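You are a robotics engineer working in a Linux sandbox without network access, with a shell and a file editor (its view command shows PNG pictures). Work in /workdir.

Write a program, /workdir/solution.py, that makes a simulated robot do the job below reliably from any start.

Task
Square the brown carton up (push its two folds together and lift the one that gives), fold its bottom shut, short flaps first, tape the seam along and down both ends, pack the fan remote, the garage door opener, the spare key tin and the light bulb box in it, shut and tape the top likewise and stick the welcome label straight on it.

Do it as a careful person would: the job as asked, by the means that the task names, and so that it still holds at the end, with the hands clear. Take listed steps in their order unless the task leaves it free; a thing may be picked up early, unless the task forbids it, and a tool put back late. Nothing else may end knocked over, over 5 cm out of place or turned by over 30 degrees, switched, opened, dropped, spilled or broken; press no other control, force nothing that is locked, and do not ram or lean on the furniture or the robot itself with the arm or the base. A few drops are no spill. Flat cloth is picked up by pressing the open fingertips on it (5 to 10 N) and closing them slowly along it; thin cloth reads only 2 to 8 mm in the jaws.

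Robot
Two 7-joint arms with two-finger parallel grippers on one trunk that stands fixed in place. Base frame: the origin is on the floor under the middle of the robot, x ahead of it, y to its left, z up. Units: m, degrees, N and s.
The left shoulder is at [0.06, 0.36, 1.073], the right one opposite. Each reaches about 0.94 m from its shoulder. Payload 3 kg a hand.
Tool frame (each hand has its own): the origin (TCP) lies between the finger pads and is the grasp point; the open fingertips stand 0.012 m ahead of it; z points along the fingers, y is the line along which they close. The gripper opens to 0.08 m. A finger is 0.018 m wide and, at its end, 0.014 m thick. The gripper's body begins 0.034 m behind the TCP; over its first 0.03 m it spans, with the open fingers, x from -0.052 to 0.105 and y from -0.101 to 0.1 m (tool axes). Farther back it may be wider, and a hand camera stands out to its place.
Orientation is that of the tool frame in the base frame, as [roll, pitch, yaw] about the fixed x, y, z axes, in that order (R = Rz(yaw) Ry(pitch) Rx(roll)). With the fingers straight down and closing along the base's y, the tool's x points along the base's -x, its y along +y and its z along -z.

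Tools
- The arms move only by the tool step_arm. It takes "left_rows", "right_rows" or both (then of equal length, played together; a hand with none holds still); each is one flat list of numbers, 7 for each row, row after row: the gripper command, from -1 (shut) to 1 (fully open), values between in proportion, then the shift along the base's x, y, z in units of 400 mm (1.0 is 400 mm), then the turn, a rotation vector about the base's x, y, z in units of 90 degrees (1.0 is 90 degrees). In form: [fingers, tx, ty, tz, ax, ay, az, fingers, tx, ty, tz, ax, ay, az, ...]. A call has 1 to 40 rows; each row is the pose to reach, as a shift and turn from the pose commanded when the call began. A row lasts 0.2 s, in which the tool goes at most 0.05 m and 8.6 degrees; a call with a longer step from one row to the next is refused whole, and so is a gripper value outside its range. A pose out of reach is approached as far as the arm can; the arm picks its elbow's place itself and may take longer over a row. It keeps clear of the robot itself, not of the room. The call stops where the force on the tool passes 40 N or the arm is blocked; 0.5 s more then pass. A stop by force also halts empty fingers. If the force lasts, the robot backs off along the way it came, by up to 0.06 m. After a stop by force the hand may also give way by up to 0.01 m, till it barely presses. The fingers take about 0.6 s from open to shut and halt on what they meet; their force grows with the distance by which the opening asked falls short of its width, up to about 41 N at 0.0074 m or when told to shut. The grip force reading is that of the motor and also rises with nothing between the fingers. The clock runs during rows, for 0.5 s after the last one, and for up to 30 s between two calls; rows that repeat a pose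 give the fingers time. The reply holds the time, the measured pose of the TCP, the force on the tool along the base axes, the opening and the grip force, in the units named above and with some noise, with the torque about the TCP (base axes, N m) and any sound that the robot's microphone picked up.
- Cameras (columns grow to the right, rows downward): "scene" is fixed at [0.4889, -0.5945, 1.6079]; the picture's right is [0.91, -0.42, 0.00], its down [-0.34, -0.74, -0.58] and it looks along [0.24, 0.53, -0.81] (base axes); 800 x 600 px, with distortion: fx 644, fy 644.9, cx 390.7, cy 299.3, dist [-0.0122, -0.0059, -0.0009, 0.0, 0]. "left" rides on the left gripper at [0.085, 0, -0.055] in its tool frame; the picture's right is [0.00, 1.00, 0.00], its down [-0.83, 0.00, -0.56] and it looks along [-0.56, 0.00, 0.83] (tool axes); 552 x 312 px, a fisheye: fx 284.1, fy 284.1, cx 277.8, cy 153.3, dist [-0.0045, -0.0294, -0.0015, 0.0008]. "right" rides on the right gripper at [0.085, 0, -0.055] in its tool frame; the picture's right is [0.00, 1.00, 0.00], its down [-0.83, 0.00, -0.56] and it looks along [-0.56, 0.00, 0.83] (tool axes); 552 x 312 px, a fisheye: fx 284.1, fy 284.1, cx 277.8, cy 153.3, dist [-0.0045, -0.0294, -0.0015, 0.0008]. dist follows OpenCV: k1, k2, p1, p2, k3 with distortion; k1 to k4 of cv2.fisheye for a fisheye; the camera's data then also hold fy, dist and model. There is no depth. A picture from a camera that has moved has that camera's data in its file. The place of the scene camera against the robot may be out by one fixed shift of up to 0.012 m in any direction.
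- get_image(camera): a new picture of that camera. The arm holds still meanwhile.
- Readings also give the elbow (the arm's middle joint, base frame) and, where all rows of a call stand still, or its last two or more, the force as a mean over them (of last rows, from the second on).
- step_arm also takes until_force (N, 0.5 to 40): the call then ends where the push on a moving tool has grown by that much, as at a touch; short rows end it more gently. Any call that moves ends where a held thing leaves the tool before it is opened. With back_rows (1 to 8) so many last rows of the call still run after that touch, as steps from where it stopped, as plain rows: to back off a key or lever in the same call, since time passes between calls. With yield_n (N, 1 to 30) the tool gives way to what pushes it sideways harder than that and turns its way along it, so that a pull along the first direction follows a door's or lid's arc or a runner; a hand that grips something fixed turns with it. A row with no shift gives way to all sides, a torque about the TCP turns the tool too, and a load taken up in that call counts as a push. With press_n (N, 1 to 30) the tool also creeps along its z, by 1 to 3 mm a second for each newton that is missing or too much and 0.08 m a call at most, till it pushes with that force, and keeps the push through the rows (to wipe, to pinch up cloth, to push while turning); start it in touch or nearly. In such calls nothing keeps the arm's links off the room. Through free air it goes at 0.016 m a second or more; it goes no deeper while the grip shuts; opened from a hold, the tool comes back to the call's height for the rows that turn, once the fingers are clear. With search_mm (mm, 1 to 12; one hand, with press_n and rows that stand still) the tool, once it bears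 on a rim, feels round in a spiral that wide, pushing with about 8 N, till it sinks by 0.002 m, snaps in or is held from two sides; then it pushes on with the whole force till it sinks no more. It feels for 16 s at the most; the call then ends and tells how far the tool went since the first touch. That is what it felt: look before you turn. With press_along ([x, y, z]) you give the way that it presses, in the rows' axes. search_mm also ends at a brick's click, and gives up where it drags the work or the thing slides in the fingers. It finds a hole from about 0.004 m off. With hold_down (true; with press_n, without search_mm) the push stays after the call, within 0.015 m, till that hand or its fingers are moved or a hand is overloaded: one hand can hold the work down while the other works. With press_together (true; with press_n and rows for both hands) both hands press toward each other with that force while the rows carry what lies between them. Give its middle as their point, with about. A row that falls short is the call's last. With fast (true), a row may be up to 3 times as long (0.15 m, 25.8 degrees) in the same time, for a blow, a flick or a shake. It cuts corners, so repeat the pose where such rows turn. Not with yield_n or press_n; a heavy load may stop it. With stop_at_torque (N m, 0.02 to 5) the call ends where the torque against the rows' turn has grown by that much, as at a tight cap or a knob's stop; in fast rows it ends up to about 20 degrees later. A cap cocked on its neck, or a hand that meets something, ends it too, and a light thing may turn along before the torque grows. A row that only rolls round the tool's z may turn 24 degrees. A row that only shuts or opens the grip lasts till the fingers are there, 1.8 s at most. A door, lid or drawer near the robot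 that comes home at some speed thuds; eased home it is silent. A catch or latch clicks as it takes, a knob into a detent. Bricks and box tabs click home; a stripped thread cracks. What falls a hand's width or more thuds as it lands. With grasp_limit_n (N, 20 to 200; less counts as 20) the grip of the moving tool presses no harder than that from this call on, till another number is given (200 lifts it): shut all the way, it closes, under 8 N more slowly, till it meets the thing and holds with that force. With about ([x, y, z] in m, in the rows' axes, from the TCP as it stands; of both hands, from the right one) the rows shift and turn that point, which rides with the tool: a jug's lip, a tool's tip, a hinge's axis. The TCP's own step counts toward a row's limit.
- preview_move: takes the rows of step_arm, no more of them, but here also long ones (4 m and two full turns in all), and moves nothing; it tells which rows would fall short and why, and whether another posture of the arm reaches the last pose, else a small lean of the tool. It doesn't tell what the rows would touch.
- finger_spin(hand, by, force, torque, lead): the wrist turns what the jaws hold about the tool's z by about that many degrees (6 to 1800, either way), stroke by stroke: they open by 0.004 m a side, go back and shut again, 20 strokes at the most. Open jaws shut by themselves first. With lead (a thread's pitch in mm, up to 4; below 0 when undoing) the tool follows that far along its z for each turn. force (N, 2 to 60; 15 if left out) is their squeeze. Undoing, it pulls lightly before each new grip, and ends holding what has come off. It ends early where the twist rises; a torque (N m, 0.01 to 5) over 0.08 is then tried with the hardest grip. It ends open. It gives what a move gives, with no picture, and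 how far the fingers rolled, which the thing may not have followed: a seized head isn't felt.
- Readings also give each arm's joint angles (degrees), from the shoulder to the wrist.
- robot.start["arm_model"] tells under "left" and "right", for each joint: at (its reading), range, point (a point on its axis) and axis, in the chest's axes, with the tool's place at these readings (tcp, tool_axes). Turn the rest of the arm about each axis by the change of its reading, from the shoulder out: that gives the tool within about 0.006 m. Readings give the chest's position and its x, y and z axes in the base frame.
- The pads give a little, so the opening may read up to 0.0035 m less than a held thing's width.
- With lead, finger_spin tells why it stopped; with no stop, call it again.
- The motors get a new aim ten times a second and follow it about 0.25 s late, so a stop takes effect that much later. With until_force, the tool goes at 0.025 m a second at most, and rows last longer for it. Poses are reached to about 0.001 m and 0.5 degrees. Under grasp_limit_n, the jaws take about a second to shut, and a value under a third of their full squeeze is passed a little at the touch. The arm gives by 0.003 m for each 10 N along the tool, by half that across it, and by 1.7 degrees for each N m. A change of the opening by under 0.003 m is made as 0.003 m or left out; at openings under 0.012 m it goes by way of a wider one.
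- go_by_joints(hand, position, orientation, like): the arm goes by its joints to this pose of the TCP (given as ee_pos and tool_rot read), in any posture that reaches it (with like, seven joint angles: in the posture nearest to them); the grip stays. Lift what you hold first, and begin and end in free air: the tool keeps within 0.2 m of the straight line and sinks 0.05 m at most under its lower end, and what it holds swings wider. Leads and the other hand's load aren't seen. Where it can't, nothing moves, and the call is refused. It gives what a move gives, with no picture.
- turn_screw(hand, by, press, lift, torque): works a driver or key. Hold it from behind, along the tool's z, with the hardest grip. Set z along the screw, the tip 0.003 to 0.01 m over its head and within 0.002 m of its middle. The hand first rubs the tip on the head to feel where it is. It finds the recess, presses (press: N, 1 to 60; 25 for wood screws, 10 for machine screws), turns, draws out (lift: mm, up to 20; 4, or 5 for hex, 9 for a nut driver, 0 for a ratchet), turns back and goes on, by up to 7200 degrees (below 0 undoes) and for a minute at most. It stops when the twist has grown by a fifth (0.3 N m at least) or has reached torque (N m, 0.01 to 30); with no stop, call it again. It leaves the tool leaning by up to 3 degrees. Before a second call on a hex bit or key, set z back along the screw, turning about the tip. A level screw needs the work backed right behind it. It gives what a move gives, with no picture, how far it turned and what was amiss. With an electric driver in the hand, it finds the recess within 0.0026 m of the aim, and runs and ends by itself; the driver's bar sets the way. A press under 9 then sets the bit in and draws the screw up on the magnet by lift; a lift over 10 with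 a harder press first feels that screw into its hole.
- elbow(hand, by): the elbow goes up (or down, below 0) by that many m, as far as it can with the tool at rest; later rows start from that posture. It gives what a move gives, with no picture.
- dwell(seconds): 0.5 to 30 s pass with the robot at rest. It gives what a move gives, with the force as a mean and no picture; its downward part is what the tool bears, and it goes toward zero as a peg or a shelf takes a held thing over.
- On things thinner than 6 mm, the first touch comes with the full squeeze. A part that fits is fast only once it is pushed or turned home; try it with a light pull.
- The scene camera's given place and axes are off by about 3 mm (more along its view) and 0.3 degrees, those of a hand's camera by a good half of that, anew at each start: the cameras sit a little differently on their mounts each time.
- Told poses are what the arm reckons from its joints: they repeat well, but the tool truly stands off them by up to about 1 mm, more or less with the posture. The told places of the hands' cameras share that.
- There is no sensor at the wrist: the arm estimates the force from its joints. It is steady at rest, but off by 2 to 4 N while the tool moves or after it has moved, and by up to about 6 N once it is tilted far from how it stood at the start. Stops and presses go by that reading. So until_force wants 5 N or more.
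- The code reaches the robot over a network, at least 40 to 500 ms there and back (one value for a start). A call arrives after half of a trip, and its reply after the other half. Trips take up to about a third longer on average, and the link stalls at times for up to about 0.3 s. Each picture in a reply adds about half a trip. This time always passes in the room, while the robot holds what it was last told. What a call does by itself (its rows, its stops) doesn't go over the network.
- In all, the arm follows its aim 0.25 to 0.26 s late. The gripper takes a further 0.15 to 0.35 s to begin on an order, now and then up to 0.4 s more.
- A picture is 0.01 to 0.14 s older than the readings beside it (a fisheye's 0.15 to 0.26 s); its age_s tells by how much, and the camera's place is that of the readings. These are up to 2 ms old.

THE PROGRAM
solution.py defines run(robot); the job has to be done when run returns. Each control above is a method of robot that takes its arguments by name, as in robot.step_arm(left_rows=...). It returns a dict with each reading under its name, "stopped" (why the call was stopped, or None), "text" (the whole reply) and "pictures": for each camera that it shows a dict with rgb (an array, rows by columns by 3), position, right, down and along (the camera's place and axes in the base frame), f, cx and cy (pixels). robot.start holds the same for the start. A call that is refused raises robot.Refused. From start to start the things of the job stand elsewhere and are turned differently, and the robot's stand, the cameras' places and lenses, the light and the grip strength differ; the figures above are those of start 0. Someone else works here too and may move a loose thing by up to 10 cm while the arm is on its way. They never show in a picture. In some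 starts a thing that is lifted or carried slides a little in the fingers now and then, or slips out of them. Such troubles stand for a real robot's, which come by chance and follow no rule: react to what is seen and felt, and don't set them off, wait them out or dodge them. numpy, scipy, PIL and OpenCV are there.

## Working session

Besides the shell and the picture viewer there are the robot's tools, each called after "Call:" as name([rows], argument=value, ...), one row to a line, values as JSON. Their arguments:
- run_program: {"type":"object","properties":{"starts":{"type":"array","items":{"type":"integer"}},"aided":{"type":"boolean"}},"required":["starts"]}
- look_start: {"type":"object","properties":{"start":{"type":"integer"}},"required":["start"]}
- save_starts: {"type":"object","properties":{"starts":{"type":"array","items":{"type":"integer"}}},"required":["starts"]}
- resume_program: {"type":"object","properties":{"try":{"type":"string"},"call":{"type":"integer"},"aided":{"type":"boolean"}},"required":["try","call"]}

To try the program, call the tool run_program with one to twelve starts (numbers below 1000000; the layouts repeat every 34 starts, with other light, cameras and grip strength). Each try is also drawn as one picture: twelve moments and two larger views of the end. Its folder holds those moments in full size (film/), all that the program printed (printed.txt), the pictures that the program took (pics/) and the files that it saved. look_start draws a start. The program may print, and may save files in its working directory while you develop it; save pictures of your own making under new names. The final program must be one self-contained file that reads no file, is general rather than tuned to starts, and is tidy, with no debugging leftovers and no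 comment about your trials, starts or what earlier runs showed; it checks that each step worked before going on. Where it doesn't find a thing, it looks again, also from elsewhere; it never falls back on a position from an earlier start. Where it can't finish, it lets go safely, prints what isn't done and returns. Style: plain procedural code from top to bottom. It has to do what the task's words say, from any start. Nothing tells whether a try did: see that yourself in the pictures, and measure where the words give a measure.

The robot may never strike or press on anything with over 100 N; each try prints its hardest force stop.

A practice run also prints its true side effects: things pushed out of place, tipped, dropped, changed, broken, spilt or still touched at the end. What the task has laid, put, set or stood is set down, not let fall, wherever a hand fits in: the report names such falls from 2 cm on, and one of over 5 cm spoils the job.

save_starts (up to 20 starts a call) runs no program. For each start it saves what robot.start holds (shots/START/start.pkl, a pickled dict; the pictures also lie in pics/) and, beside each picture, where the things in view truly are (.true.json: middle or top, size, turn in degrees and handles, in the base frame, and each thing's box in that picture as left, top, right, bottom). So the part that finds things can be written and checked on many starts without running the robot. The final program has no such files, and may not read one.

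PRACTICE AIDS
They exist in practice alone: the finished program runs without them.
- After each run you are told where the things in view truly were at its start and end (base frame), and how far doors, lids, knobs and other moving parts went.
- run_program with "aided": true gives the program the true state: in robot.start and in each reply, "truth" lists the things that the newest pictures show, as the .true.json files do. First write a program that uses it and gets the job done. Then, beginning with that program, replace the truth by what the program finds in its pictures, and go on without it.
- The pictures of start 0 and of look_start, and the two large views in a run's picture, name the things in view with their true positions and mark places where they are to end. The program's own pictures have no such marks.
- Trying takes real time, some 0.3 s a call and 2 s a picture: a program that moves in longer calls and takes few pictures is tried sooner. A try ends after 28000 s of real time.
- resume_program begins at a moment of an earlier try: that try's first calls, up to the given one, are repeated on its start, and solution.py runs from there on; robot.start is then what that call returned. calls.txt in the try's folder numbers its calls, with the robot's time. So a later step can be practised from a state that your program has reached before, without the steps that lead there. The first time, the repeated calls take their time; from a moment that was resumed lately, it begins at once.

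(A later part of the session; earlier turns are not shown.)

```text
truly, at the start (base frame, m): brown carton middle [0.627, -0.158, 0.742], turned -65.0 degrees; fan remote middle [0.597, 0.153, 0.75], turned -3.0 degrees; brown carton inside top [0.586, -0.177, 0.823], turned -65.0 degrees; garage door opener middle [0.516, 0.05, 0.75], turned 136.0 degrees; spare key tin middle [0.65, 0.058, 0.752], turned -14.0 degrees; light bulb box middle [0.61, 0.231, 0.759], turned 152.0 degrees; welcome label middle [0.785, 0.112, 0.815], turned -101.0 degrees; brown carton left bottom flap middle [0.534, -0.167, 0.748], turned to 0.0 degrees (shut 90.0, open 0.0); brown carton front bottom flap middle [0.544, -0.196, 0.742], turned to 0.0 degrees (shut 90.0, open 0.0); brown carton left wall middle [0.614, -0.131, 0.748], turned to 2.0 degrees (shut 90.0, open 0.0); brown carton back bottom flap middle [0.61, -0.341, 0.751], turned to 0.0 degrees (shut 90.0, open 0.0); brown carton right bottom flap middle [0.626, -0.367, 0.745], turned to -0.0 degrees (shut 90.0, open 0.0); brown carton back wall middle [0.693, -0.303, 0.751], turned to 178.0 degrees (shut 90.0, open 0.0); brown carton left top flap middle [0.693, -0.094, 0.748], turned to 0.0 degrees (shut 90.0, open 0.0); brown carton front top flap middle [0.709, -0.12, 0.742], turned to 0.0 degrees (shut 90.0, open 0.0); brown carton right wall middle [0.706, -0.331, 0.745], turned to 2.0 degrees (shut 90.0, open 0.0)
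truly, at the end (base frame, m): brown carton middle [0.601, -0.154, 0.792], turned 8.0 degrees; welcome label middle [0.609, -0.195, 0.845], turned -82.0 degrees; red tape gun middle [0.693, -0.507, 0.769], turned 12.0 degrees; brown carton back top flap middle [0.616, -0.276, 0.843], turned to 90.2 degrees (shut 90.0, open 0.0); brown carton back wall middle [0.622, -0.316, 0.792], turned to 89.7 degrees (shut 90.0, open 0.0); brown carton left top flap middle [0.541, -0.245, 0.839], turned to 90.5 degrees (shut 90.0, open 0.0); brown carton right top flap middle [0.682, -0.225, 0.839], turned to 90.3 degrees (shut 90.0, open 0.0); brown carton front top flap middle [0.606, -0.194, 0.843], turned to 90.3 degrees (shut 90.0, open 0.0); brown carton back bottom flap middle [0.616, -0.276, 0.742], turned to 90.0 degrees (shut 90.0, open 0.0); brown carton left wall middle [0.501, -0.25, 0.792], turned to 90.3 degrees (shut 90.0, open 0.0); brown carton right wall middle [0.722, -0.22, 0.792], turned to 90.3 degrees (shut 90.0, open 0.0); globe bulb middle [0.53, 0.488, 0.772], turned -90.0 degrees; finial nut middle [0.53, 0.532, 0.774], turned -90.0 degrees; center post middle [0.53, 0.575, 0.791], turned -90.0 degrees
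truly, parts that move: brown carton left bottom flap turns from 90 (shut) to 0 (open) degrees: 0 at the start, 0 to 151 on the way, 89.7 at the end; brown carton front bottom flap turns from 90 (shut) to 0 (open) degrees: 0 at the start, -0.2 to 90.4 on the way, 90 at the end; brown carton left wall turns from 90 (shut) to 0 (open) degrees: 2 at the start, 2 to 135 on the way, 90.3 at the end; brown carton back bottom flap turns from 90 (shut) to 0 (open) degrees: 0 at the start, -0.4 to 90.4 on the way, 90 at the end; brown carton right bottom flap turns from 90 (shut) to 0 (open) degrees: -0 at the start, -0 to 151.2 on the way, 89.7 at the end; brown carton back wall turns from 90 (shut) to 0 (open) degrees: 178 at the start, 45 to 178 on the way, 89.7 at the end; brown carton left top flap turns from 90 (shut) to 0 (open) degrees: 0 at the start, 0 to 151 on the way, 90.5 at the end; brown carton front top flap turns from 90 (shut) to 0 (open) degrees: 0 at the start, -2.7 to 90.3 on the way, 90.3 at the end
609, -0.195, 0.845], 'size': [0.076, 0.114, 0.0], 'yaw': -82.0, 'tilt': 0, 'foot_top_z': [0.844, 0.845]}
===== 10 putting the tape gun back t1601 call 683
  pic 137 right
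   locate tape gun sure 0.86 [ 0.6919 -0.5068] 12.7 err [-1.1  0.2] 0.7 z0.769 tilt 0
The carton is packed, taped and labelled.

start 165: the program ran to its end; ended at 1296 s after 636 calls; force stops 0; side effects: ho opener on the floor; ho opener was dropped, not set down; garage door opener was let fall 76 cm into its place; picture: runs/111_start165/film.png
truly, at the start (base frame, m): brown carton middle [0.678, -0.125, 0.742], turned -103.0 degrees; fan remote middle [0.675, 0.244, 0.75], turned -153.0 degrees; brown carton inside top [0.634, -0.115, 0.823], turned -103.0 degrees; garage door opener middle [0.664, 0.075, 0.75], turned 136.0 degrees; spare key tin middle [0.775, 0.055, 0.752], turned 6.0 degrees; light bulb box middle [0.738, 0.166, 0.759], turned 1.0 degrees; welcome label middle [0.861, 0.198, 0.815], turned -104.0 degrees; globe bulb middle [0.63, 0.488, 0.772], turned -90.0 degrees; brown carton back bottom flap middle [0.552, -0.26, 0.751], turned to 0.0 degrees (shut 90.0, open 0.0); brown carton right bottom flap middle [0.549, -0.29, 0.745], turned to -0.0 degrees (shut 90.0, open 0.0); finial nut middle [0.63, 0.532, 0.774], turned -90.0 degrees; brown carton front bottom flap middle [0.589, -0.104, 0.742], turned to 0.0 degrees (shut 90.0, open 0.0); brown carton left bottom flap middle [0.6, -0.076, 0.748], turned to 0.0 degrees (shut 90.0, open 0.0); brown carton back wall middle [0.641, -0.281, 0.751], turned to 178.0 degrees (shut 90.0, open 0.0); center post middle [0.63, 0.575, 0.791], turned -90.0 degrees; brown carton right wall middle [0.634, -0.311, 0.745], turned to 2.0 degrees (shut 90.0, open 0.0)
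truly, at the end (base frame, m): brown carton middle [0.613, -0.48, 0.792], turned -173.0 degrees; fan remote middle [0.675, 0.244, 0.75], turned -153.0 degrees; brown carton inside top [0.602, -0.399, 0.748], turned -173.0 degrees; garage door opener middle [0.299, -0.139, 0.01], turned 158.0 degrees; spare key tin middle [0.606, -0.437, 0.756], turned -82.0 degrees; light bulb box middle [0.738, 0.166, 0.759], turned 1.0 degrees; welcome label middle [0.861, 0.198, 0.815], turned -104.0 degrees; brown carton front top flap middle [0.613, -0.481, 0.884], turned to -1.5 degrees (shut 90.0, open 0.0); brown carton back top flap middle [0.589, -0.317, 0.884], turned to -1.2 degrees (shut 90.0, open 0.0); brown carton left top flap middle [0.712, -0.384, 0.88], turned to 0.0 degrees (shut 90.0, open 0.0); brown carton right top flap middle [0.491, -0.413, 0.88], turned to 1.2 degrees (shut 90.0, open 0.0); brown carton back wall middle [0.589, -0.318, 0.792], turned to 90.8 degrees (shut 90.0, open 0.0); brown carton left wall middle [0.712, -0.384, 0.792], turned to 89.2 degrees (shut 90.0, open 0.0); brown carton right wall middle [0.49, -0.413, 0.792], turned to 89.2 degrees (shut 90.0, open 0.0); brown carton left bottom flap middle [0.672, -0.39, 0.746], turned to 89.9 degrees (shut 90.0, open 0.0); brown carton front bottom flap middle [0.607, -0.439, 0.742], turned to 90.2 degrees (shut 90.0, open 0.0)
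truly, parts that move: brown carton back bottom flap turns from 90 (shut) to 0 (open) degrees: 0 at the start, -0.1 to 90.4 on the way, 90.2 at the end; brown carton right bottom flap turns from 90 (shut) to 0 (open) degrees: -0 at the start, -0 to 151.1 on the way, 89.9 at the end; brown carton front bottom flap turns from 90 (shut) to 0 (open) degrees: 0 at the start, -0.1 to 90.4 on the way, 90.2 at the end; brown carton left bottom flap turns from 90 (shut) to 0 (open) degrees: 0 at the start, 0 to 150.8 on the way, 89.9 at the end; brown carton back wall turns from 90 (shut) to 0 (open) degrees: 178 at the start, 45 to 178 on the way, 90.8 at the end; brown carton right wall turns from 90 (shut) to 0 (open) degrees: 2 at the start, 2 to 135 on the way, 89.2 at the end; brown carton left wall turns from 90 (shut) to 0 (open) degrees: 2 at the start, 2 to 135 on the way, 89.2 at the end; brown carton right top flap turns from 90 (shut) to 0 (open) degrees: -0 at the start, -0 to 1.2 on the way, 1.2 at the end
.8] w0.0799
  q [60, 9, -8, 95, 3, 60, -7] [-30, 26, 32, 91, -12, 97, 5]
Stopped: the garage door opener isn't in the carton. Not done: packing the garage door opener, packing the fan remote, packing the light bulb box, shutting and taping the top, sticking the label on, putting the tape gun back.

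start 167: the program ran to its end; ended at 950 s after 401 calls; force stops 0; side effects: none; picture: runs/111_start167/film.png
truly, at the start (base frame, m): brown carton middle [0.629, -0.203, 0.742], turned -80.0 degrees; fan remote middle [0.57, 0.083, 0.75], turned 3.0 degrees; brown carton inside top [0.585, -0.211, 0.823], turned -80.0 degrees; garage door opener middle [0.567, 0.166, 0.75], turned -149.0 degrees; spare key tin middle [0.692, 0.064, 0.752], turned 21.0 degrees; light bulb box middle [0.694, 0.187, 0.759], turned -44.0 degrees; welcome label middle [0.829, 0.129, 0.815], turned -115.0 degrees; brown carton back bottom flap middle [0.567, -0.377, 0.751], turned to 0.0 degrees (shut 90.0, open 0.0); brown carton right bottom flap middle [0.577, -0.405, 0.745], turned to -0.0 degrees (shut 90.0, open 0.0); brown carton back wall middle [0.657, -0.36, 0.751], turned to 178.0 degrees (shut 90.0, open 0.0); brown carton right wall middle [0.663, -0.39, 0.745], turned to 2.0 degrees (shut 90.0, open 0.0); brown carton front bottom flap middle [0.539, -0.219, 0.742], turned to 0.0 degrees (shut 90.0, open 0.0); brown carton left bottom flap middle [0.537, -0.189, 0.748], turned to 0.0 degrees (shut 90.0, open 0.0); brown carton left wall middle [0.623, -0.173, 0.748], turned to 2.0 degrees (shut 90.0, open 0.0); brown carton back top flap middle [0.747, -0.344, 0.751], turned to 0.0 degrees (shut 90.0, open 0.0); brown carton right top flap middle [0.749, -0.374, 0.745], turned to -0.0 degrees (shut 90.0, open 0.0)
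truly, at the end (base frame, m): brown carton middle [0.624, -0.305, 0.871], turned 8.0 degrees; fan remote middle [0.57, 0.083, 0.75], turned 3.0 degrees; brown carton inside top [0.612, -0.224, 0.916], turned 8.0 degrees; garage door opener middle [0.567, 0.166, 0.75], turned -149.0 degrees; spare key tin middle [0.692, 0.064, 0.752], turned 21.0 degrees; light bulb box middle [0.694, 0.187, 0.759], turned -44.0 degrees; welcome label middle [0.829, 0.129, 0.815], turned -115.0 degrees; brown carton front bottom flap middle [0.618, -0.265, 0.922], turned to 90.3 degrees (shut 90.0, open 0.0); brown carton back bottom flap middle [0.604, -0.184, 0.922], turned to 90.3 degrees (shut 90.0, open 0.0); brown carton left bottom flap middle [0.54, -0.234, 0.918], turned to 90.6 degrees (shut 90.0, open 0.0); brown carton right bottom flap middle [0.681, -0.214, 0.918], turned to 90.4 degrees (shut 90.0, open 0.0); brown carton back wall middle [0.598, -0.143, 0.871], turned to 89.4 degrees (shut 90.0, open 0.0); brown carton left wall middle [0.5, -0.24, 0.871], turned to 90.6 degrees (shut 90.0, open 0.0); brown carton right wall middle [0.722, -0.208, 0.871], turned to 90.6 degrees (shut 90.0, open 0.0); brown carton front top flap middle [0.623, -0.304, 0.78], turned to 2.1 degrees (shut 90.0, open 0.0); brown carton back top flap middle [0.598, -0.143, 0.78], turned to -0.2 degrees (shut 90.0, open 0.0)
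truly, parts that move: brown carton back bottom flap turns from 90 (shut) to 0 (open) degrees: 0 at the start, -0.3 to 90.4 on the way, 90.3 at the end; brown carton right bottom flap turns from 90 (shut) to 0 (open) degrees: -0 at the start, -0 to 150.5 on the way, 90.4 at the end; brown carton back wall turns from 90 (shut) to 0 (open) degrees: 178 at the start, 45 to 178 on the way, 89.4 at the end; brown carton right wall turns from 90 (shut) to 0 (open) degrees: 2 at the start, 2 to 135 on the way, 90.6 at the end; brown carton front bottom flap turns from 90 (shut) to 0 (open) degrees: 0 at the start, -0.1 to 90.3 on the way, 90.3 at the end; brown carton left bottom flap turns from 90 (shut) to 0 (open) degrees: 0 at the start, 0 to 151 on the way, 90.6 at the end; brown carton left wall turns from 90 (shut) to 0 (open) degrees: 2 at the start, 2 to 135 on the way, 90.6 at the end; brown carton back top flap turns from 90 (shut) to 0 (open) degrees: 0 at the start, -0.5 to 3.4 on the way, -0.2 at the end
0, -6, 54, 7]
Stopped: the carton's flaps can't be shut and taped. Not done: shutting and taping the bottom, packing the spare key tin, packing the garage door opener, packing the fan remote, packing the light bulb box, shutting and taping the top, sticking the label on, putting the tape gun back.

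start 169: the program ran to its end; ended at 1107 s after 489 calls; force stops 0; side effects: none; picture: runs/111_start169/film.png
truly, at the start (base frame, m): brown carton middle [0.665, -0.11, 0.742], turned -90.0 degrees; fan remote middle [0.555, 0.118, 0.75], turned 180.0 degrees; brown carton inside top [0.62, -0.11, 0.823], turned -90.0 degrees; garage door opener middle [0.716, 0.246, 0.75], turned -123.0 degrees; spare key tin middle [0.681, 0.069, 0.752], turned -15.0 degrees; light bulb box middle [0.555, 0.234, 0.759], turned -117.0 degrees; welcome label middle [0.805, 0.13, 0.815], turned -90.0 degrees; brown carton back wall middle [0.665, -0.27, 0.751], turned to 178.0 degrees (shut 90.0, open 0.0); brown carton back bottom flap middle [0.574, -0.27, 0.751], turned to 0.0 degrees (shut 90.0, open 0.0); brown carton right wall middle [0.665, -0.3, 0.745], turned to 2.0 degrees (shut 90.0, open 0.0); brown carton right bottom flap middle [0.578, -0.3, 0.745], turned to -0.0 degrees (shut 90.0, open 0.0); brown carton back top flap middle [0.756, -0.27, 0.751], turned to 0.0 degrees (shut 90.0, open 0.0); brown carton front bottom flap middle [0.574, -0.11, 0.742], turned to 0.0 degrees (shut 90.0, open 0.0); brown carton left wall middle [0.665, -0.08, 0.748], turned to 2.0 degrees (shut 90.0, open 0.0); brown carton left bottom flap middle [0.578, -0.08, 0.748], turned to 0.0 degrees (shut 90.0, open 0.0); brown carton front top flap middle [0.756, -0.11, 0.742], turned to 0.0 degrees (shut 90.0, open 0.0)
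truly, at the end (base frame, m): brown carton middle [0.602, -0.156, 0.792], turned 9.0 degrees; welcome label middle [0.607, -0.199, 0.845], turned -82.0 degrees; brown carton back top flap middle [0.62, -0.278, 0.843], turned to 90.3 degrees (shut 90.0, open 0.0); red tape gun middle [0.691, -0.472, 0.769], turned 10.0 degrees; brown carton back wall middle [0.626, -0.318, 0.792], turned to 90.2 degrees (shut 90.0, open 0.0); brown carton left top flap middle [0.543, -0.248, 0.839], turned to 90.5 degrees (shut 90.0, open 0.0); brown carton right top flap middle [0.684, -0.227, 0.839], turned to 90.4 degrees (shut 90.0, open 0.0); brown carton front top flap middle [0.608, -0.196, 0.843], turned to 90.3 degrees (shut 90.0, open 0.0); brown carton left wall middle [0.503, -0.254, 0.792], turned to 89.8 degrees (shut 90.0, open 0.0); brown carton right wall middle [0.724, -0.221, 0.792], turned to 89.8 degrees (shut 90.0, open 0.0)
truly, parts that move: brown carton back wall turns from 90 (shut) to 0 (open) degrees: 178 at the start, 45 to 178 on the way, 90.2 at the end; brown carton back bottom flap turns from 90 (shut) to 0 (open) degrees: 0 at the start, 0 to 90.5 on the way, 90 at the end; brown carton right wall turns from 90 (shut) to 0 (open) degrees: 2 at the start, 2 to 135 on the way, 89.8 at the end; brown carton right bottom flap turns from 90 (shut) to 0 (open) degrees: -0 at the start, -0 to 151.3 on the way, 89.8 at the end; brown carton back top flap turns from 90 (shut) to 0 (open) degrees: 0 at the start, -2.9 to 90.4 on the way, 90.3 at the end; brown carton front bottom flap turns from 90 (shut) to 0 (open) degrees: 0 at the start, -0.1 to 90.5 on the way, 90 at the end; brown carton left wall turns from 90 (shut) to 0 (open) degrees: 2 at the start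, 2 to 135 on the way, 89.8 at the end; brown carton left bottom flap turns from 90 (shut) to 0 (open) degrees: 0 at the start, 0 to 150.3 on the way, 89.8 at the end
.607, -0.199, 0.845], 'size': [0.076, 0.114, 0.0], 'yaw': -82.0, 'tilt': 0, 'foot_top_z': [0.844, 0.845]}
===== 10 putting the tape gun back t1100 call 486
  pic 95 right
   locate tape gun sure 0.97 [ 0.6913 -0.4735] 10.6 err [ 0.3 -1.5] 0.6 z0.769 tilt 0
The carton is packed, taped and labelled.

start 190: the program ran to its end; ended at 1424 s after 637 calls; force stops 0; side effects: none; picture: runs/111_start190/film.png
truly, at the start (base frame, m): brown carton middle [0.665, -0.16, 0.742], turned -90.0 degrees; fan remote middle [0.589, 0.101, 0.75], turned -175.0 degrees; brown carton inside top [0.62, -0.16, 0.823], turned -90.0 degrees; garage door opener middle [0.732, 0.18, 0.75], turned 177.0 degrees; spare key tin middle [0.7, 0.02, 0.752], turned 2.0 degrees; light bulb box middle [0.638, 0.186, 0.759], turned 96.0 degrees; welcome label middle [0.805, 0.08, 0.815], turned -90.0 degrees; brown carton back bottom flap middle [0.574, -0.32, 0.751], turned to 0.0 degrees (shut 90.0, open 0.0); brown carton back wall middle [0.665, -0.32, 0.751], turned to 178.0 degrees (shut 90.0, open 0.0); brown carton right bottom flap middle [0.578, -0.35, 0.745], turned to -0.0 degrees (shut 90.0, open 0.0); brown carton right wall middle [0.665, -0.35, 0.745], turned to 2.0 degrees (shut 90.0, open 0.0); brown carton front bottom flap middle [0.574, -0.16, 0.742], turned to 0.0 degrees (shut 90.0, open 0.0); brown carton left bottom flap middle [0.578, -0.13, 0.748], turned to 0.0 degrees (shut 90.0, open 0.0); brown carton back top flap middle [0.756, -0.32, 0.751], turned to 0.0 degrees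 (shut 90.0, open 0.0); brown carton left wall middle [0.665, -0.13, 0.748], turned to 2.0 degrees (shut 90.0, open 0.0); brown carton right top flap middle [0.753, -0.35, 0.745], turned to -0.0 degrees (shut 90.0, open 0.0)
truly, at the end (base frame, m): brown carton middle [0.602, -0.158, 0.792], turned 8.0 degrees; welcome label middle [0.608, -0.202, 0.845], turned -82.0 degrees; red tape gun middle [0.691, -0.52, 0.769], turned 10.0 degrees; brown carton back top flap middle [0.617, -0.28, 0.843], turned to 90.2 degrees (shut 90.0, open 0.0); brown carton back wall middle [0.623, -0.321, 0.792], turned to 89.7 degrees (shut 90.0, open 0.0); brown carton left top flap middle [0.542, -0.249, 0.839], turned to 90.4 degrees (shut 90.0, open 0.0); brown carton right top flap middle [0.682, -0.23, 0.839], turned to 90.6 degrees (shut 90.0, open 0.0); brown carton front top flap middle [0.607, -0.199, 0.843], turned to 90.3 degrees (shut 90.0, open 0.0); brown carton left wall middle [0.501, -0.255, 0.792], turned to 90.3 degrees (shut 90.0, open 0.0); brown carton right wall middle [0.723, -0.225, 0.792], turned to 90.3 degrees (shut 90.0, open 0.0)
truly, parts that move: brown carton back bottom flap turns from 90 (shut) to 0 (open) degrees: 0 at the start, 0 to 90.3 on the way, 90 at the end; brown carton back wall turns from 90 (shut) to 0 (open) degrees: 178 at the start, 45 to 178 on the way, 89.7 at the end; brown carton right bottom flap turns from 90 (shut) to 0 (open) degrees: -0 at the start, -0 to 151.2 on the way, 89.8 at the end; brown carton right wall turns from 90 (shut) to 0 (open) degrees: 2 at the start, 2 to 135 on the way, 90.3 at the end; brown carton front bottom flap turns from 90 (shut) to 0 (open) degrees: 0 at the start, -0.7 to 90.4 on the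 way, 90 at the end; brown carton left bottom flap turns from 90 (shut) to 0 (open) degrees: 0 at the start, 0 to 150.7 on the way, 89.7 at the end; brown carton back top flap turns from 90 (shut) to 0 (open) degrees: 0 at the start, -2.7 to 90.4 on the way, 90.2 at the end; brown carton left wall turns from 90 (shut) to 0 (open) degrees: 2 at the start, 2 to 135 on the way, 90.3 at the end
0.608, -0.202, 0.845], 'size': [0.076, 0.114, 0.0], 'yaw': -82.0, 'tilt': 0, 'foot_top_z': [0.844, 0.845]}
===== 10 putting the tape gun back t1418 call 634
  pic 127 right
   locate tape gun sure 0.93 [ 0.692  -0.5192] 10.2 err [1.  0.8] 0.2 z0.769 tilt 0
The carton is packed, taped and labelled.

start 168: the program ran to its end; ended at 1650 s after 650 calls; force stops 0; side effects: none; picture: runs/111_start168/film.png
truly, at the start (base frame, m): brown carton middle [0.599, -0.133, 0.742], turned -57.0 degrees; fan remote middle [0.756, 0.22, 0.75], turned -18.0 degrees; brown carton inside top [0.562, -0.157, 0.823], turned -57.0 degrees; garage door opener middle [0.562, 0.21, 0.75], turned -134.0 degrees; spare key tin middle [0.746, 0.092, 0.752], turned 90.0 degrees; light bulb box middle [0.6, 0.119, 0.759], turned -10.0 degrees; welcome label middle [0.834, 0.09, 0.815], turned -87.0 degrees; brown carton left bottom flap middle [0.509, -0.155, 0.748], turned to 0.0 degrees (shut 90.0, open 0.0); brown carton front bottom flap middle [0.522, -0.183, 0.742], turned to 0.0 degrees (shut 90.0, open 0.0); brown carton left wall middle [0.583, -0.108, 0.748], turned to 2.0 degrees (shut 90.0, open 0.0); brown carton back bottom flap middle [0.609, -0.317, 0.751], turned to 0.0 degrees (shut 90.0, open 0.0); brown carton back wall middle [0.686, -0.268, 0.751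], turned to 178.0 degrees (shut 90.0, open 0.0); brown carton left top flap middle [0.657, -0.061, 0.748], turned to 0.0 degrees (shut 90.0, open 0.0); brown carton right bottom flap middle [0.628, -0.341, 0.745], turned to -0.0 degrees (shut 90.0, open 0.0); brown carton front top flap middle [0.676, -0.084, 0.742], turned to 0.0 degrees (shut 90.0, open 0.0); brown carton right wall middle [0.702, -0.294, 0.745], turned to 2.0 degrees (shut 90.0, open 0.0)
truly, at the end (base frame, m): brown carton middle [0.586, -0.164, 0.792], turned 17.0 degrees; fan remote middle [0.606, -0.228, 0.777], turned 107.0 degrees; light bulb box middle [0.605, -0.228, 0.806], turned -73.0 degrees; welcome label middle [0.834, 0.09, 0.815], turned -87.0 degrees; brown carton front top flap middle [0.595, -0.195, 0.867], turned to 53.4 degrees (shut 90.0, open 0.0); brown carton back top flap middle [0.625, -0.289, 0.867], turned to 53.4 degrees (shut 90.0, open 0.0); brown carton right top flap middle [0.678, -0.221, 0.839], turned to 90.4 degrees (shut 90.0, open 0.0); brown carton left top flap middle [0.542, -0.262, 0.839], turned to 90.1 degrees (shut 90.0, open 0.0); brown carton back wall middle [0.634, -0.32, 0.792], turned to 90.4 degrees (shut 90.0, open 0.0); brown carton left wall middle [0.503, -0.274, 0.792], turned to 89.6 degrees (shut 90.0, open 0.0); brown carton right bottom flap middle [0.678, -0.221, 0.745], turned to 89.7 degrees (shut 90.0, open 0.0); globe bulb middle [0.58, 0.488, 0.772], turned -90.0 degrees; red tape gun middle [0.671, -0.49, 0.769], turned 17.0 degrees
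truly, parts that move: brown carton left bottom flap turns from 90 (shut) to 0 (open) degrees: 0 at the start, 0 to 150.8 on the way, 89.7 at the end; brown carton front bottom flap turns from 90 (shut) to 0 (open) degrees: 0 at the start, -0.4 to 90.4 on the way, 90 at the end; brown carton left wall turns from 90 (shut) to 0 (open) degrees: 2 at the start, 2 to 135 on the way, 89.6 at the end; brown carton back bottom flap turns from 90 (shut) to 0 (open) degrees: 0 at the start, 0 to 90.4 on the way, 90 at the end; brown carton back wall turns from 90 (shut) to 0 (open) degrees: 178 at the start, 45 to 178 on the way, 90.4 at the end; brown carton left top flap turns from 90 (shut) to 0 (open) degrees: 0 at the start, 0 to 150.6 on the way, 90.1 at the end; brown carton right bottom flap turns from 90 (shut) to 0 (open) degrees: -0 at the start, -0 to 150.7 on the way, 89.7 at the end; brown carton front top flap turns from 90 (shut) to 0 (open) degrees: 0 at the start, -2.9 to 90.3 on the way, 53.4 at the end
 0.3, 1.12] F[-1.2, -1.9, 2.1] w0.0799 |r [0.611, -0.241, 0.937] F[0.6, -0.3, -1.3] w0.0799
  q [36, -38, -22, 144, -14, 72, 23] [8, 13, 4, 123, -1, 44, 12]
Stopped: the carton's flaps can't be shut and taped. Not done: shutting and taping the top, sticking the label on, putting the tape gun back.

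start 191: the program ran to its end; ended at 1402 s after 543 calls; force stops 0; side effects: none; picture: runs/111_start191/film.png
truly, at the start (base frame, m): brown carton middle [0.638, -0.174, 0.742], turned -84.0 degrees; fan remote middle [0.601, 0.124, 0.75], turned -82.0 degrees; brown carton inside top [0.594, -0.179, 0.823], turned -84.0 degrees; garage door opener middle [0.494, 0.105, 0.75], turned -173.0 degrees; spare key tin middle [0.606, 0.021, 0.752], turned -168.0 degrees; light bulb box middle [0.8, 0.178, 0.759], turned -153.0 degrees; welcome label middle [0.792, 0.057, 0.815], turned -92.0 degrees; brown carton back wall middle [0.654, -0.333, 0.751], turned to 178.0 degrees (shut 90.0, open 0.0); brown carton back bottom flap middle [0.563, -0.342, 0.751], turned to 0.0 degrees (shut 90.0, open 0.0); brown carton right wall middle [0.657, -0.364, 0.745], turned to 2.0 degrees (shut 90.0, open 0.0); brown carton right bottom flap middle [0.57, -0.372, 0.745], turned to -0.0 degrees (shut 90.0, open 0.0); brown carton back top flap middle [0.745, -0.325, 0.751], turned to 0.0 degrees (shut 90.0, open 0.0); brown carton right top flap middle [0.744, -0.355, 0.745], turned to -0.0 degrees (shut 90.0, open 0.0); brown carton front bottom flap middle [0.547, -0.183, 0.742], turned to 0.0 degrees (shut 90.0, open 0.0); brown carton left wall middle [0.635, -0.144, 0.748], turned to 2.0 degrees (shut 90.0, open 0.0); brown carton left bottom flap middle [0.548, -0.153, 0.748], turned to 0.0 degrees (shut 90.0, open 0.0)
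truly, at the end (base frame, m): brown carton middle [0.603, -0.161, 0.792], turned 9.0 degrees; welcome label middle [0.607, -0.202, 0.845], turned -82.0 degrees; red tape gun middle [0.655, -0.55, 0.769], turned 31.0 degrees; brown carton back top flap middle [0.62, -0.282, 0.843], turned to 90.2 degrees (shut 90.0, open 0.0); brown carton back wall middle [0.627, -0.323, 0.792], turned to 89.4 degrees (shut 90.0, open 0.0); brown carton left top flap middle [0.545, -0.254, 0.839], turned to 90.4 degrees (shut 90.0, open 0.0); brown carton right top flap middle [0.685, -0.23, 0.839], turned to 90.5 degrees (shut 90.0, open 0.0); brown carton left wall middle [0.504, -0.26, 0.792], turned to 90.6 degrees (shut 90.0, open 0.0); brown carton front top flap middle [0.609, -0.201, 0.843], turned to 90.3 degrees (shut 90.0, open 0.0); brown carton right wall middle [0.725, -0.224, 0.792], turned to 90.6 degrees (shut 90.0, open 0.0)
truly, parts that move: brown carton back wall turns from 90 (shut) to 0 (open) degrees: 178 at the start, 45 to 178 on the way, 89.4 at the end; brown carton back bottom flap turns from 90 (shut) to 0 (open) degrees: 0 at the start, 0 to 90.4 on the way, 90 at the end; brown carton right wall turns from 90 (shut) to 0 (open) degrees: 2 at the start, 2 to 135 on the way, 90.6 at the end; brown carton right bottom flap turns from 90 (shut) to 0 (open) degrees: -0 at the start, -0 to 150.6 on the way, 89.8 at the end; brown carton back top flap turns from 90 (shut) to 0 (open) degrees: 0 at the start, -2.6 to 90.4 on the way, 90.2 at the end; brown carton right top flap turns from 90 (shut) to 0 (open) degrees: -0 at the start, -0 to 150.8 on the way, 90.5 at the end; brown carton front bottom flap turns from 90 (shut) to 0 (open) degrees: 0 at the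 start, -0.4 to 90.4 on the way, 90 at the end; brown carton left wall turns from 90 (shut) to 0 (open) degrees: 2 at the start, 2 to 135 on the way, 90.6 at the end
607, -0.202, 0.845], 'size': [0.076, 0.114, 0.0], 'yaw': -82.0, 'tilt': 0, 'foot_top_z': [0.844, 0.845]}
===== 10 putting the tape gun back t1393 call 540
  pic 109 right
   locate tape gun sure 0.98 [ 0.6555 -0.5502] 31.6 err [ 0.5 -0.2] 0.6 z0.769 tilt 0
The carton is packed, taped and labelled.
```

```bash
cd /workdir/w; cat p3_carton.py | sed -n 1,420p
```

```text
# ---------------------------------------------------------------- hands

SHOULDER = {"left": vec(0.06, 0.36, 1.073), "right": vec(0.06, -0.36, 1.073)}
SIDE = {"left": 1, "right": -1}
UPRIGHT_POSTURE = (25, 5, 5, 120, 0, 60)
POINTING_POSTURE = (60, 35, 10, 110, -112, 85, -45)
TAPING_POSTURE = (-41, 43, 20, 73, 48, 107, 57)      # keeps the right elbow off the left wrist
GENTLE_GRIP, FULL_GRIP = 20, 200


def wrist_for(hand, p, camera):
    """The last joint's angle with the fingers down at p and the camera toward the given direction."""
    return wrap(SIDE[hand] * (yaw_of(camera) - 180 - yaw_of(p - SHOULDER[hand])) + 45) - 45


def upright(hand, p, R):
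    """The usual posture for a roughly downward hand."""
    return *UPRIGHT_POSTURE, wrist_for(hand, p, R[:, 0])


def stretch(hand, p, R):
    """How far a pose takes the wrist from the shoulder."""
    return np.linalg.norm(p - R[:, 2] * 0.23 - SHOULDER[hand])


def can_reach(hand, p, R):
    return -190 < wrist_for(hand, p, R[:, 0]) < 100 and 0.36 < stretch(hand, p, R) < 0.775


def way_to(hand, p, R, height):
    """Waypoints for a roughly downward hand to a pose, over the given height, the wrist turning its free way."""
    p0, R0 = S.aim[hand]
    high = max(height, min(p0[2], p[2]))
    a, b = at_height(p0, max(high, p0[2])), at_height(p, max(high, p[2]))
    twist = SIDE[hand] * (wrist_for(hand, b, R[:, 0]) - wrist_for(hand, a, R0[:, 0]))
    twist += yaw_of(b - SHOULDER[hand]) - yaw_of(a - SHOULDER[hand])
    middle = [((a + b) / 2, rot(UP, twist / 2) @ R0)] if abs(twist) > 120 and R0[2, 2] < -0.7 else []
    return [(a, R0), *middle, (b, R), (p, R)]


def reach(hand, p, R, height=1.05, opening=None):
    """Bring a roughly downward hand to a pose through free air."""
    way = way_to(hand, p, R, height)
    way[1] += (opening,)
    if not go(hand, *way, may_stop=True):
        shift(hand, UP * max(0.0, height - pose(hand)[0][2]))
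        swing(hand, at_height(p, max(height, p[2])), R, upright(hand, p, R))
        go(hand, (p, R, opening))


def ease(hand, *waypoints):
    """Go where nothing should be in the way, slowly enough to stop if something is."""
    go(hand, *waypoints, until_force=14)


def grip(hand, name, breadth, newtons=FULL_GRIP):
    """Shut the fingers on a thing of this breadth and lift it a little."""
    jaws(hand, 0, grasp_limit_n=newtons, hold=5); rb('grip', hand)
    need(abs(width(hand) - breadth) < 0.005, f"the {name} isn't in the fingers")
    S.taken[hand] = name, *S.aim[hand]
    shift(hand, UP * 0.025, step=0.01)


def set_down(hand, p, opening):
    """Lower what the hand holds to where the hand has the place p, or till it stands, and let go of it."""
    for newtons in (9, 14, 20):
        go(hand, (p,), until_force=newtons, may_stop=True)
        if pose(hand)[0][2] < p[2] + 0.015:
            break
    need(pose(hand)[0][2] < p[2] + 0.015, f"the {S.taken[hand][0]} can't be set down")
    del S.taken[hand]
    jaws(hand, opening); rb('set', hand)


def press(hand, newtons, along, *waypoints, hold=8, **options):
    return go(hand, *(waypoints or [(None,)]), press_n=newtons, press_along=along.tolist(), hold=hold, **options)


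def watch_pose(hand, centre):
    """Where a hand waits, with its camera on the carton."""
    eye = at_height(centre, 1.22) + vec(-0.19, 0.31 * SIDE[hand], 0)
    return viewpoint(eye, at_height(centre, 0.93), -UP)


def stand_back(centre, hands=HANDS):
    """Raise the hands to where they watch the carton, each in its upright posture."""
    ways = {}
    for hand in hands:
        p, R = watch_pose(hand, centre)
        ways[hand] = [*way_to(hand, p, R, 1.08)[:-1], (p, R, 0.08)]
    move(**ways, may_stop=True)
    for hand in hands:
        p, R = watch_pose(hand, centre)
        like = upright(hand, p, R)
        drift = np.abs(vec(*S.reading[hand + "_joint angles"]) - like)
        if drift.max() > 75 or drift[2] > 25 or np.linalg.norm(pose(hand)[0] - p) > 0.02:
            swing(hand, p, R, like)


def make_way_for(hand):
    """Draw the other hand back."""
    other = HANDS[hand == "left"]
    p = vec(0.42, 0.3 if other == "left" else -0.56, 1.12)
    if SIDE[other] * (p - S.aim[other][0])[1] > 0.1:
        reach(other, p, DOWN, opening=0.08)


def let_go():
    """Raise the hands, and put what one of them still holds back where it was taken."""
    held, S.taken = S.taken, {}
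    for hand in reversed(HANDS):
        if hand not in held:
            jaws(hand, min(0.08, width(hand) + 0.02), may_stop=True)
        go(hand, (at_height(S.aim[hand][0], max(1.14, S.aim[hand][0][2])),), step=0.02, may_stop=True)
    for hand, (_, p, R) in held.items():
        swing(hand, at_height(p, 1.05), R, upright(hand, p, R))
        go(hand, (p + UP * 0.06, R), may_stop=True)
        go(hand, (p, R), until_force=9, may_stop=True)
        jaws(hand, min(0.08, width(hand) + 0.02), may_stop=True)
        shift(hand, UP * 0.2, may_stop=True)


def tried(step, *arguments):
    """Do a step and tell whether it went through; if it didn't, let go."""
    try:
        step(*arguments)
        return True
    except Failed as trouble:
        print(f"Letting go, as {trouble}."); where(trouble)
        let_go()
        return False


def attempt(step, *arguments):
    """Do a step, and begin it afresh once or twice if it fails."""
    if not (tried(step, *arguments) or tried(step, *arguments)):
        step(*arguments)


# ---------------------------------------------------------------- looking

LOOKOUTS = [("left", vec(0.65, 0.08, TABLE)), ("right", vec(0.66, -0.42, TABLE)), ("left", vec(0.76, 0.17, TABLE)),
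            ("left", vec(0.72, -0.12, TABLE)), ("right", vec(0.6, -0.2, TABLE)), ("right", vec(0.66, -0.72, TABLE))]
# The hand, and its camera's height over the things, bearing from them and level distance.
CALIBRATION_VIEWS = [("left", 0.42, 160, 0.17), ("left", 0.28, 90, 0.17), ("left", 0.36, 270, 0.22),
                     ("right", 0.28, 270, 0.17), ("right", 0.42, 200, 0.26), ("right", 0.32, 190, 0.1)]


def look(hand):
    return develop(remounted(picture(hand), S.mounts[hand]))


def look_from(hand, eye, target, up, height=1.0):
    """A picture of a place from eye, or from as near to there as the hand reaches."""
    while stretch(hand, *viewpoint(eye, target, up)) > 0.77:
        eye = eye + unit(SHOULDER[hand] - eye) * 0.02
    reach(hand, *viewpoint(eye, target, up), height=height, opening=0.08)
    return look(hand)


def look_down(hand, target, height, aside=0):
    """A picture of a place from that high above it, from the side of the hand's shoulder or so many degrees aside."""
    back = at_height(SHOULDER[hand] - target, 0)
    distance = max((0.7 if aside else 0.4) * height, np.linalg.norm(back) - 0.58)
    back = rot(UP, aside) @ unit(back)
    make_way_for(hand)
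    view = look_from(hand, target + back * distance + UP * height, target, back)
    if np.abs(vec(*S.reading[hand + "_joint angles"][:6]) - UPRIGHT_POSTURE).max() > 75:
        p = at_height(S.aim[hand][0], 1.15)
        go(hand, (p,), may_stop=True)
        swing(hand, p, DOWN, upright(hand, p, DOWN))
    return view


def search(*names):
    """Look over the table from one place after another till the things are found."""
    missing = set(names)
    for (aside, height), (hand, target) in itertools.product(((0, 0.44), (45, 0.36), (-45, 0.36)), LOOKOUTS):
        view = look_down(hand, target, height, aside)
        for name in sorted(missing):
            place = locate(view, name, target, 0.26)
            if place:
                S.places[name] = place
                missing.remove(name)
        if not missing:
            return
    raise Failed(f"the {' and the '.join(sorted(missing))} can't be found")


def calibrate():
    """Find how each hand's camera really sits, from how the small things appear from several sides."""
    names = [LABEL, *SIZES]
    marks = np.array([at_height(S.places[name][0], LOOKS[name].height) for name in names])
    target, sightings = vec(min(marks[:, 0].mean(), 0.68), marks[:, 1].mean(), 0.76), []
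    for hand, height, yaw, back in CALIBRATION_VIEWS:
        make_way_for(hand)
        view = look_from(hand, target + heading(yaw) * back + UP * height, target, heading(yaw))
        for k, name in enumerate(names):
            place = locate(view, name, marks[k], 0.02)
            if place:
                sightings.append((HANDS.index(hand), view, k, project(view, at_height(place[0], marks[k, 2]))))

    def misses(unknowns):
        mounts, points = unknowns[:12].reshape(2, 6), marks + unknowns[12:].reshape(-1, 2) @ (X, Y) / 1000
        pixels = [project(remounted(view, mounts[h]), points[k]) - seen for h, view, k, seen in sightings]
        return np.concatenate([*pixels, *mounts / np.repeat((5, 0.45), 3), unknowns[12:] / 50])

    unknowns = least_squares(misses, np.zeros(12 + 2 * len(names)), loss="soft_l1", f_scale=0.7).x
    unknowns = least_squares(misses, unknowns, loss="cauchy").x
    S.mounts = dict(zip(HANDS, unknowns[:12].reshape(2, 6)))
    dbg('MOUNTS', *unknowns[:12].reshape(2, 6).round(2), len(sightings), np.percentile(abs(misses(unknowns)[:2 * len(sightings)]), [50, 90, 100]).round(2))
    for name, by in zip(names, unknowns[12:].reshape(-1, 2)):
        S.places[name] = S.places[name][0] + vec(*by, 0) / 1000, S.places[name][1]; dbg('    ', name, err(name, *S.places[name]))


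def see(name, height=0.27):
    """Look at a thing from close by, following it if it isn't where it was, and give its middle and direction."""
    asides = itertools.cycle((0, 45, -45))
    aside = next(asides)
    for _ in range(7):
        last = S.places[name][0]
        hand = "right" if name in (FLAT, GUN) or last[1] < -0.17 else "left"
        place = locate(look_down(hand, at_height(last, LOOKS[name].height), height, aside), name, last, 0.14)
        if place:
            S.places[name] = place
            if np.linalg.norm(place[0] - last) < 0.05:
                return place
        else:
            aside = next(asides)
            if aside == 0:
                search(name)
                if np.linalg.norm(S.places[name][0] - last) < 0.02:
                    return S.places[name]
    raise Failed(f"the {name} can't be made out")


def see_carton(*shapes):
    """Find the opened carton with both hands' cameras, and tell which of the shapes it has."""
    for aside in (0 * X, X * 0.05, Y * 0.08, -Y * 0.08):
        stand_back(S.box[0] + aside)
        S.views = [look(hand) for hand in HANDS]
        found = locate_carton(S.views, shapes, *S.box)
        if found:
            number, *S.box, S.skew = found; boxerr()
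            return number
    raise Failed("the carton isn't to be seen as it should be")


def see_face(rim):
    """Find the standing carton, and tell at which stage of being shut its upper face is."""
    S.rim = rim
    return list(STAGES)[see_carton(*(box_shape(rim, stage) for stage in STAGES))]


def box_is_at(spot, yaw):
    return np.linalg.norm(S.box[0] - spot) < 0.015 and abs(wrap(yaw - yaw_of(S.box[1]))) < 5


# ---------------------------------------------------------------- room to move

def hand_points(opening):
    """Points on the fingers, the gripper's body and its camera, in the tool frame."""
    finger = np.vstack([block((-0.009, 0, -0.008), (0.009, 0.014, TIP)), block((-0.01, 0, -0.034), (0.01, 0.027, -0.012))])
    finger += Y * opening / 2
    return np.vstack([finger, finger * (1, -1, 1), block((-0.032, -0.101, -0.09), (0.032, 0.101, -0.034), 0.014),
                      block((-0.052, -0.045, -0.09), (0.11, 0.045, -0.034), 0.014)])


def obstacles(besides, give=0.0):
    """What stands on the table, each as its middle, direction and size: feeder, label, carton, leaning leaflet, items.

    give is how far a dragged thing may nudge the carton or brush past the leaflet's foot.
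    """
    label, away = S.places[LABEL]
    foot = max(S.far_side + 0.1, S.places[besides][0][0] + 0.06)
    things = [(label + away * 0.025, away, vec(0.118, 0.12, 0.075)), (label, away, vec(0.114, 0.076, 0.076)),
              (*S.box, vec(0.235 - 2 * give, 0.175 - 2 * give, (S.rim or TABLE) + FLAP - TABLE)),
              *((vec(foot + back + 0.1, -0.3, 0), X, vec(0.2, 0.7, height)) for back, height in ((give, 0.06), (0.035, 0.4)))]
    return things + [(*S.places[name], S.sizes[name]) for name in SIZES if name in S.places and name != besides]


def clearance(points, things):
    least = 1.0
    for centre, along, size in things:
        d = points - at_height(centre, TABLE)
        outside = np.column_stack([abs(d @ along) - size[0] / 2, abs(d @ left_of(along)) - size[1] / 2, d[:, 2] - size[2]])
        least = min(least, (np.linalg.norm(np.maximum(outside, 0), axis=1) + np.minimum(outside.max(1), 0)).min())
    return least


def arm_room(p, R):
    """The room between the carton and the right wrist and forearm, with the hand at a pose."""
    back = unit(at_height(SHOULDER["right"] - p, 0))
    wrist = p - R[:, 2] * 0.21 + frame(R[:, 2], back)[:, 0] * 0.088
    return clearance(wrist + np.outer((-0.08, 0, 0.08, 0.16, 0.24), back + UP * 0.2), obstacles(GUN)[2:3]) - 0.08


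def slide(p, R, centre, spot, turn, opening=0.08):
    """Press the right fingertips on a thing from a pose just above it, slide its centre to a spot and turn it."""
    make_way_for("right")
    reach("right", p + UP * 0.06, R, height=1.07, opening=opening)
    go("right", (p,), until_force=12, may_stop=True)
    press("right", 10, -UP, hold=22)
    offset = S.aim["right"][0] - centre
    press("right", 10, -UP, *((spot + rot(UP, t) @ offset, rot(UP, 1.25 * t) @ R) for t in np.linspace(0, turn, 4)),
          hold=1, step=0.01, turn=4)
    shift("right", UP * 0.08, step=0.015)


# ---------------------------------------------------------------- tape gun

GUN_HEIGHT = 0.769
GUN_GRIPS = {RIGHT_WAY_UP: (-0.04, -0.0175), ON_ITS_BACK: (-0.051, 0.0175)}     # along and across it from its middle
ROLLER = vec(-0.1825, -0.0335, 0)   # in the tool frame
ROLLER_RADIUS = 0.012
GUN_SPOTS = [vec(x, y, 0) for y in (-0.8, -0.77) for x in (0.66, 0.7, 0.63)]
ASIDE_SPOTS = vec(0.6, -0.14, 0), vec(0.6, -0.51, 0)     # for the carton, while a gun behind it is fetched
TURNING_PLACE = vec(0.66, -0.64, 0), heading(60)
GRIP_LEAN = rot(Y, -16)         # lets the handle's end bear on the hand, so that the heavy nose can't sag


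def gun_grip(centre, nose):
    along, across = GUN_GRIPS[S.gun_rest]
    return at_height(centre, GUN_HEIGHT) + nose * along + left_of(nose) * across, frame(-UP, -nose) @ GRIP_LEAN


def gun_room(centre, nose):
    """The room around the hand that grips the gun where it lies; less than none if it can't get there."""
    p, R = gun_grip(centre, nose)
    if can_reach("right", p, R):
        return min(clearance(p + hand_points(0.06) @ R.T, obstacles(GUN)), arm_room(p, R))
    return -0.05 - 0.1 * np.linalg.norm(centre - TURNING_PLACE[0]) + 0.01 * nose[0]


def take_gun():
    """Grip the tape gun by its handle from above and lift it."""
    p, R = gun_grip(*S.places[GUN])
    reach("right", p + UP * 0.06, R, height=1.07, opening=0.06)
    ease("right", (p,))
    grip("right", GUN, 0.022); gg('taken', ('right',))
    S.gun_home = S.gun_home or S.places[GUN]


def put_gun(centre, nose):
    p, R = gun_grip(centre, nose)
    height = 0.86 if S.aim["right"][0][1] < S.box[0][1] - (0.18 if S.aim["right"][1][0, 0] < -0.8 else 0.32) else 1.08
    go("right", *way_to("right", p + UP * 0.04, R, height), step=0.03); gg('put', ('right',))
    S.places[GUN] = centre, nose
    set_down("right", p, 0.06)
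    shift("right", UP * 0.1)


def plan_drag():
    """How to slide the gun by its roll toward where it can be gripped, or to pull it over if it stands on edge; or None."""
    (centre, nose), flat, shares = S.places[GUN], S.gun_rest in GUN_GRIPS, (0.25, 0.5, 0.75, 1)
    body = centre + gun_model(S.gun_rest)[0][::61] @ rot(UP, yaw_of(nose)).T
    top, opening = at_height(centre + nose * 0.038, 0.797 if flat else 0.852), 0.05 * flat
    hand, presses = hand_points(opening), []
    for tilt, yaw in itertools.product((0, 25, -15, 50), sorted(range(0, 360, 20), key=lambda yaw: heading(yaw) @ nose)):
        R = frame(lean(heading(yaw), tilt), heading(yaw))
        p = top - R[:, 2] * TIP
        if can_reach("right", p, R) and min(clearance(p + hand @ R.T, obstacles(GUN)), arm_room(p, R)) > 0.005:
            presses.append((p, R))

    def gain(by, turn):
        return min(0.03, gun_room(centre + by, rot(UP, turn) @ nose)) - 0.03 * np.linalg.norm(by) - 1e-4 * abs(turn)

    def room_on_the_way(points, by, turn, give):
        return clearance(np.vstack([centre + by * k + (points - centre) @ rot(UP, turn * k).T for k in shares]), obstacles(GUN, give))

    if flat:
        drags = [(heading(yaw) * distance, turn) for distance in (0.04, 0.08, 0.14) for yaw in range(0, 360, 30) for turn in (0, -50, 50)]
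        drags = sorted((drag for drag in drags if gain(*drag) > gain(0 * X, 0)), key=lambda drag: -gain(*drag))
    else:
        drags = [(rot(UP, yaw) @ left_of(nose) * np.sign(S.gun_rest[0]) * 0.1, 0) for yaw in (0, 180, 30, -30, 150, -150)]
    tight = min(0.008, clearance(body, obstacles(GUN)) - 0.002)
    for give, (by, turn) in itertools.product((0, 0.025, 0.05), drags):
        x, y, _ = centre + by
        if x > min(centre[0], 0.6) and y > min(centre[1], -0.84) and room_on_the_way(body, by, turn, give) > tight - give / 5:
            for p, R in presses:
                way = [(p + by * k, rot(UP, 1.25 * turn * k) @ R) for k in shares]
                if (all(can_reach("right", *at) and arm_room(*at) > 0 for at in way)
                        and room_on_the_way(p + hand @ R.T, by, turn, give) > 0.005):
                    lead = 0 if flat else by * 0.16         # pressed at its leading rim, the roll tips instead of sliding
                    dbg('DRAG', by, turn, give, R[:, 2]); return p + lead + UP * 0.015, R, centre, centre + by, turn, opening


def turn_gun_over():
    """Lift the gun by the end of its handle, spin it half round and draw it down on the table, pivoting in the fingers."""
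    centre, nose = S.places[GUN]
    end = at_height(centre - nose * 0.132 + left_of(nose) * 0.0175, 0.763)

    def at(ahead, up, tilt, spin):
        return end + nose * ahead + UP * up, frame(lean(nose, tilt), nose) @ rot(UP, -spin)

    reach("right", *at(0, 0.06, 20, 0), height=0.9, opening=0.06)
    ease("right", at(0, 0, 20, 0))
    grip("right", GUN, 0.022, GENTLE_GRIP); qq('right')
    go("right", at(0.08, 0.19, 20, 0), *(at(0.24, 0.32, 20, spin) for spin in (0, 90, 180)), at(0.24, 0.28, 50, 180), step=0.015); qq('right'); gg('spun', ('scene',))
    go("right", at(0.22, 0.262, 55, 180), at(0.14, 0.25, 55, 180), at(0.07, 0.22, 55, 180), at(0.02, 0.15, 40, 180),
       at(0, 0.02, 0, 180), step=0.008, turn=3); rb('down', 'right'); gg('down', ('scene',))
    set_down("right", end + UP * 0.006, 0.06)
    shift("right", UP * 0.1)


def bring_gun(*place):
    """See to it that the tape gun lies right way up at a place, given as its middle and direction.

    If it has fallen behind the carton, that is slid aside till the gun is out.
    """
    for _ in range(24):
        here, along = see(GUN, 0.3)
        if S.rim and np.linalg.norm(here - S.box[0]) < 0.35 and np.linalg.norm(here - place[0]) > 0.02:
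            tried(see_face, S.rim)
            make_way_for("right")
        crowded = S.box[0][1] < PACK_SPOT[1]
        centre, nose = S.parking if crowded else TURNING_PLACE if S.gun_rest == ON_ITS_BACK else place
        there = S.gun_rest in GUN_GRIPS and np.linalg.norm(here - centre) < 0.02 and along @ nose > cos(10)
        if there and crowded:
            tried(see_face, S.rim) and tried(slide_box, S.rim, TAPE_SPOT, SEAM_YAW)
```

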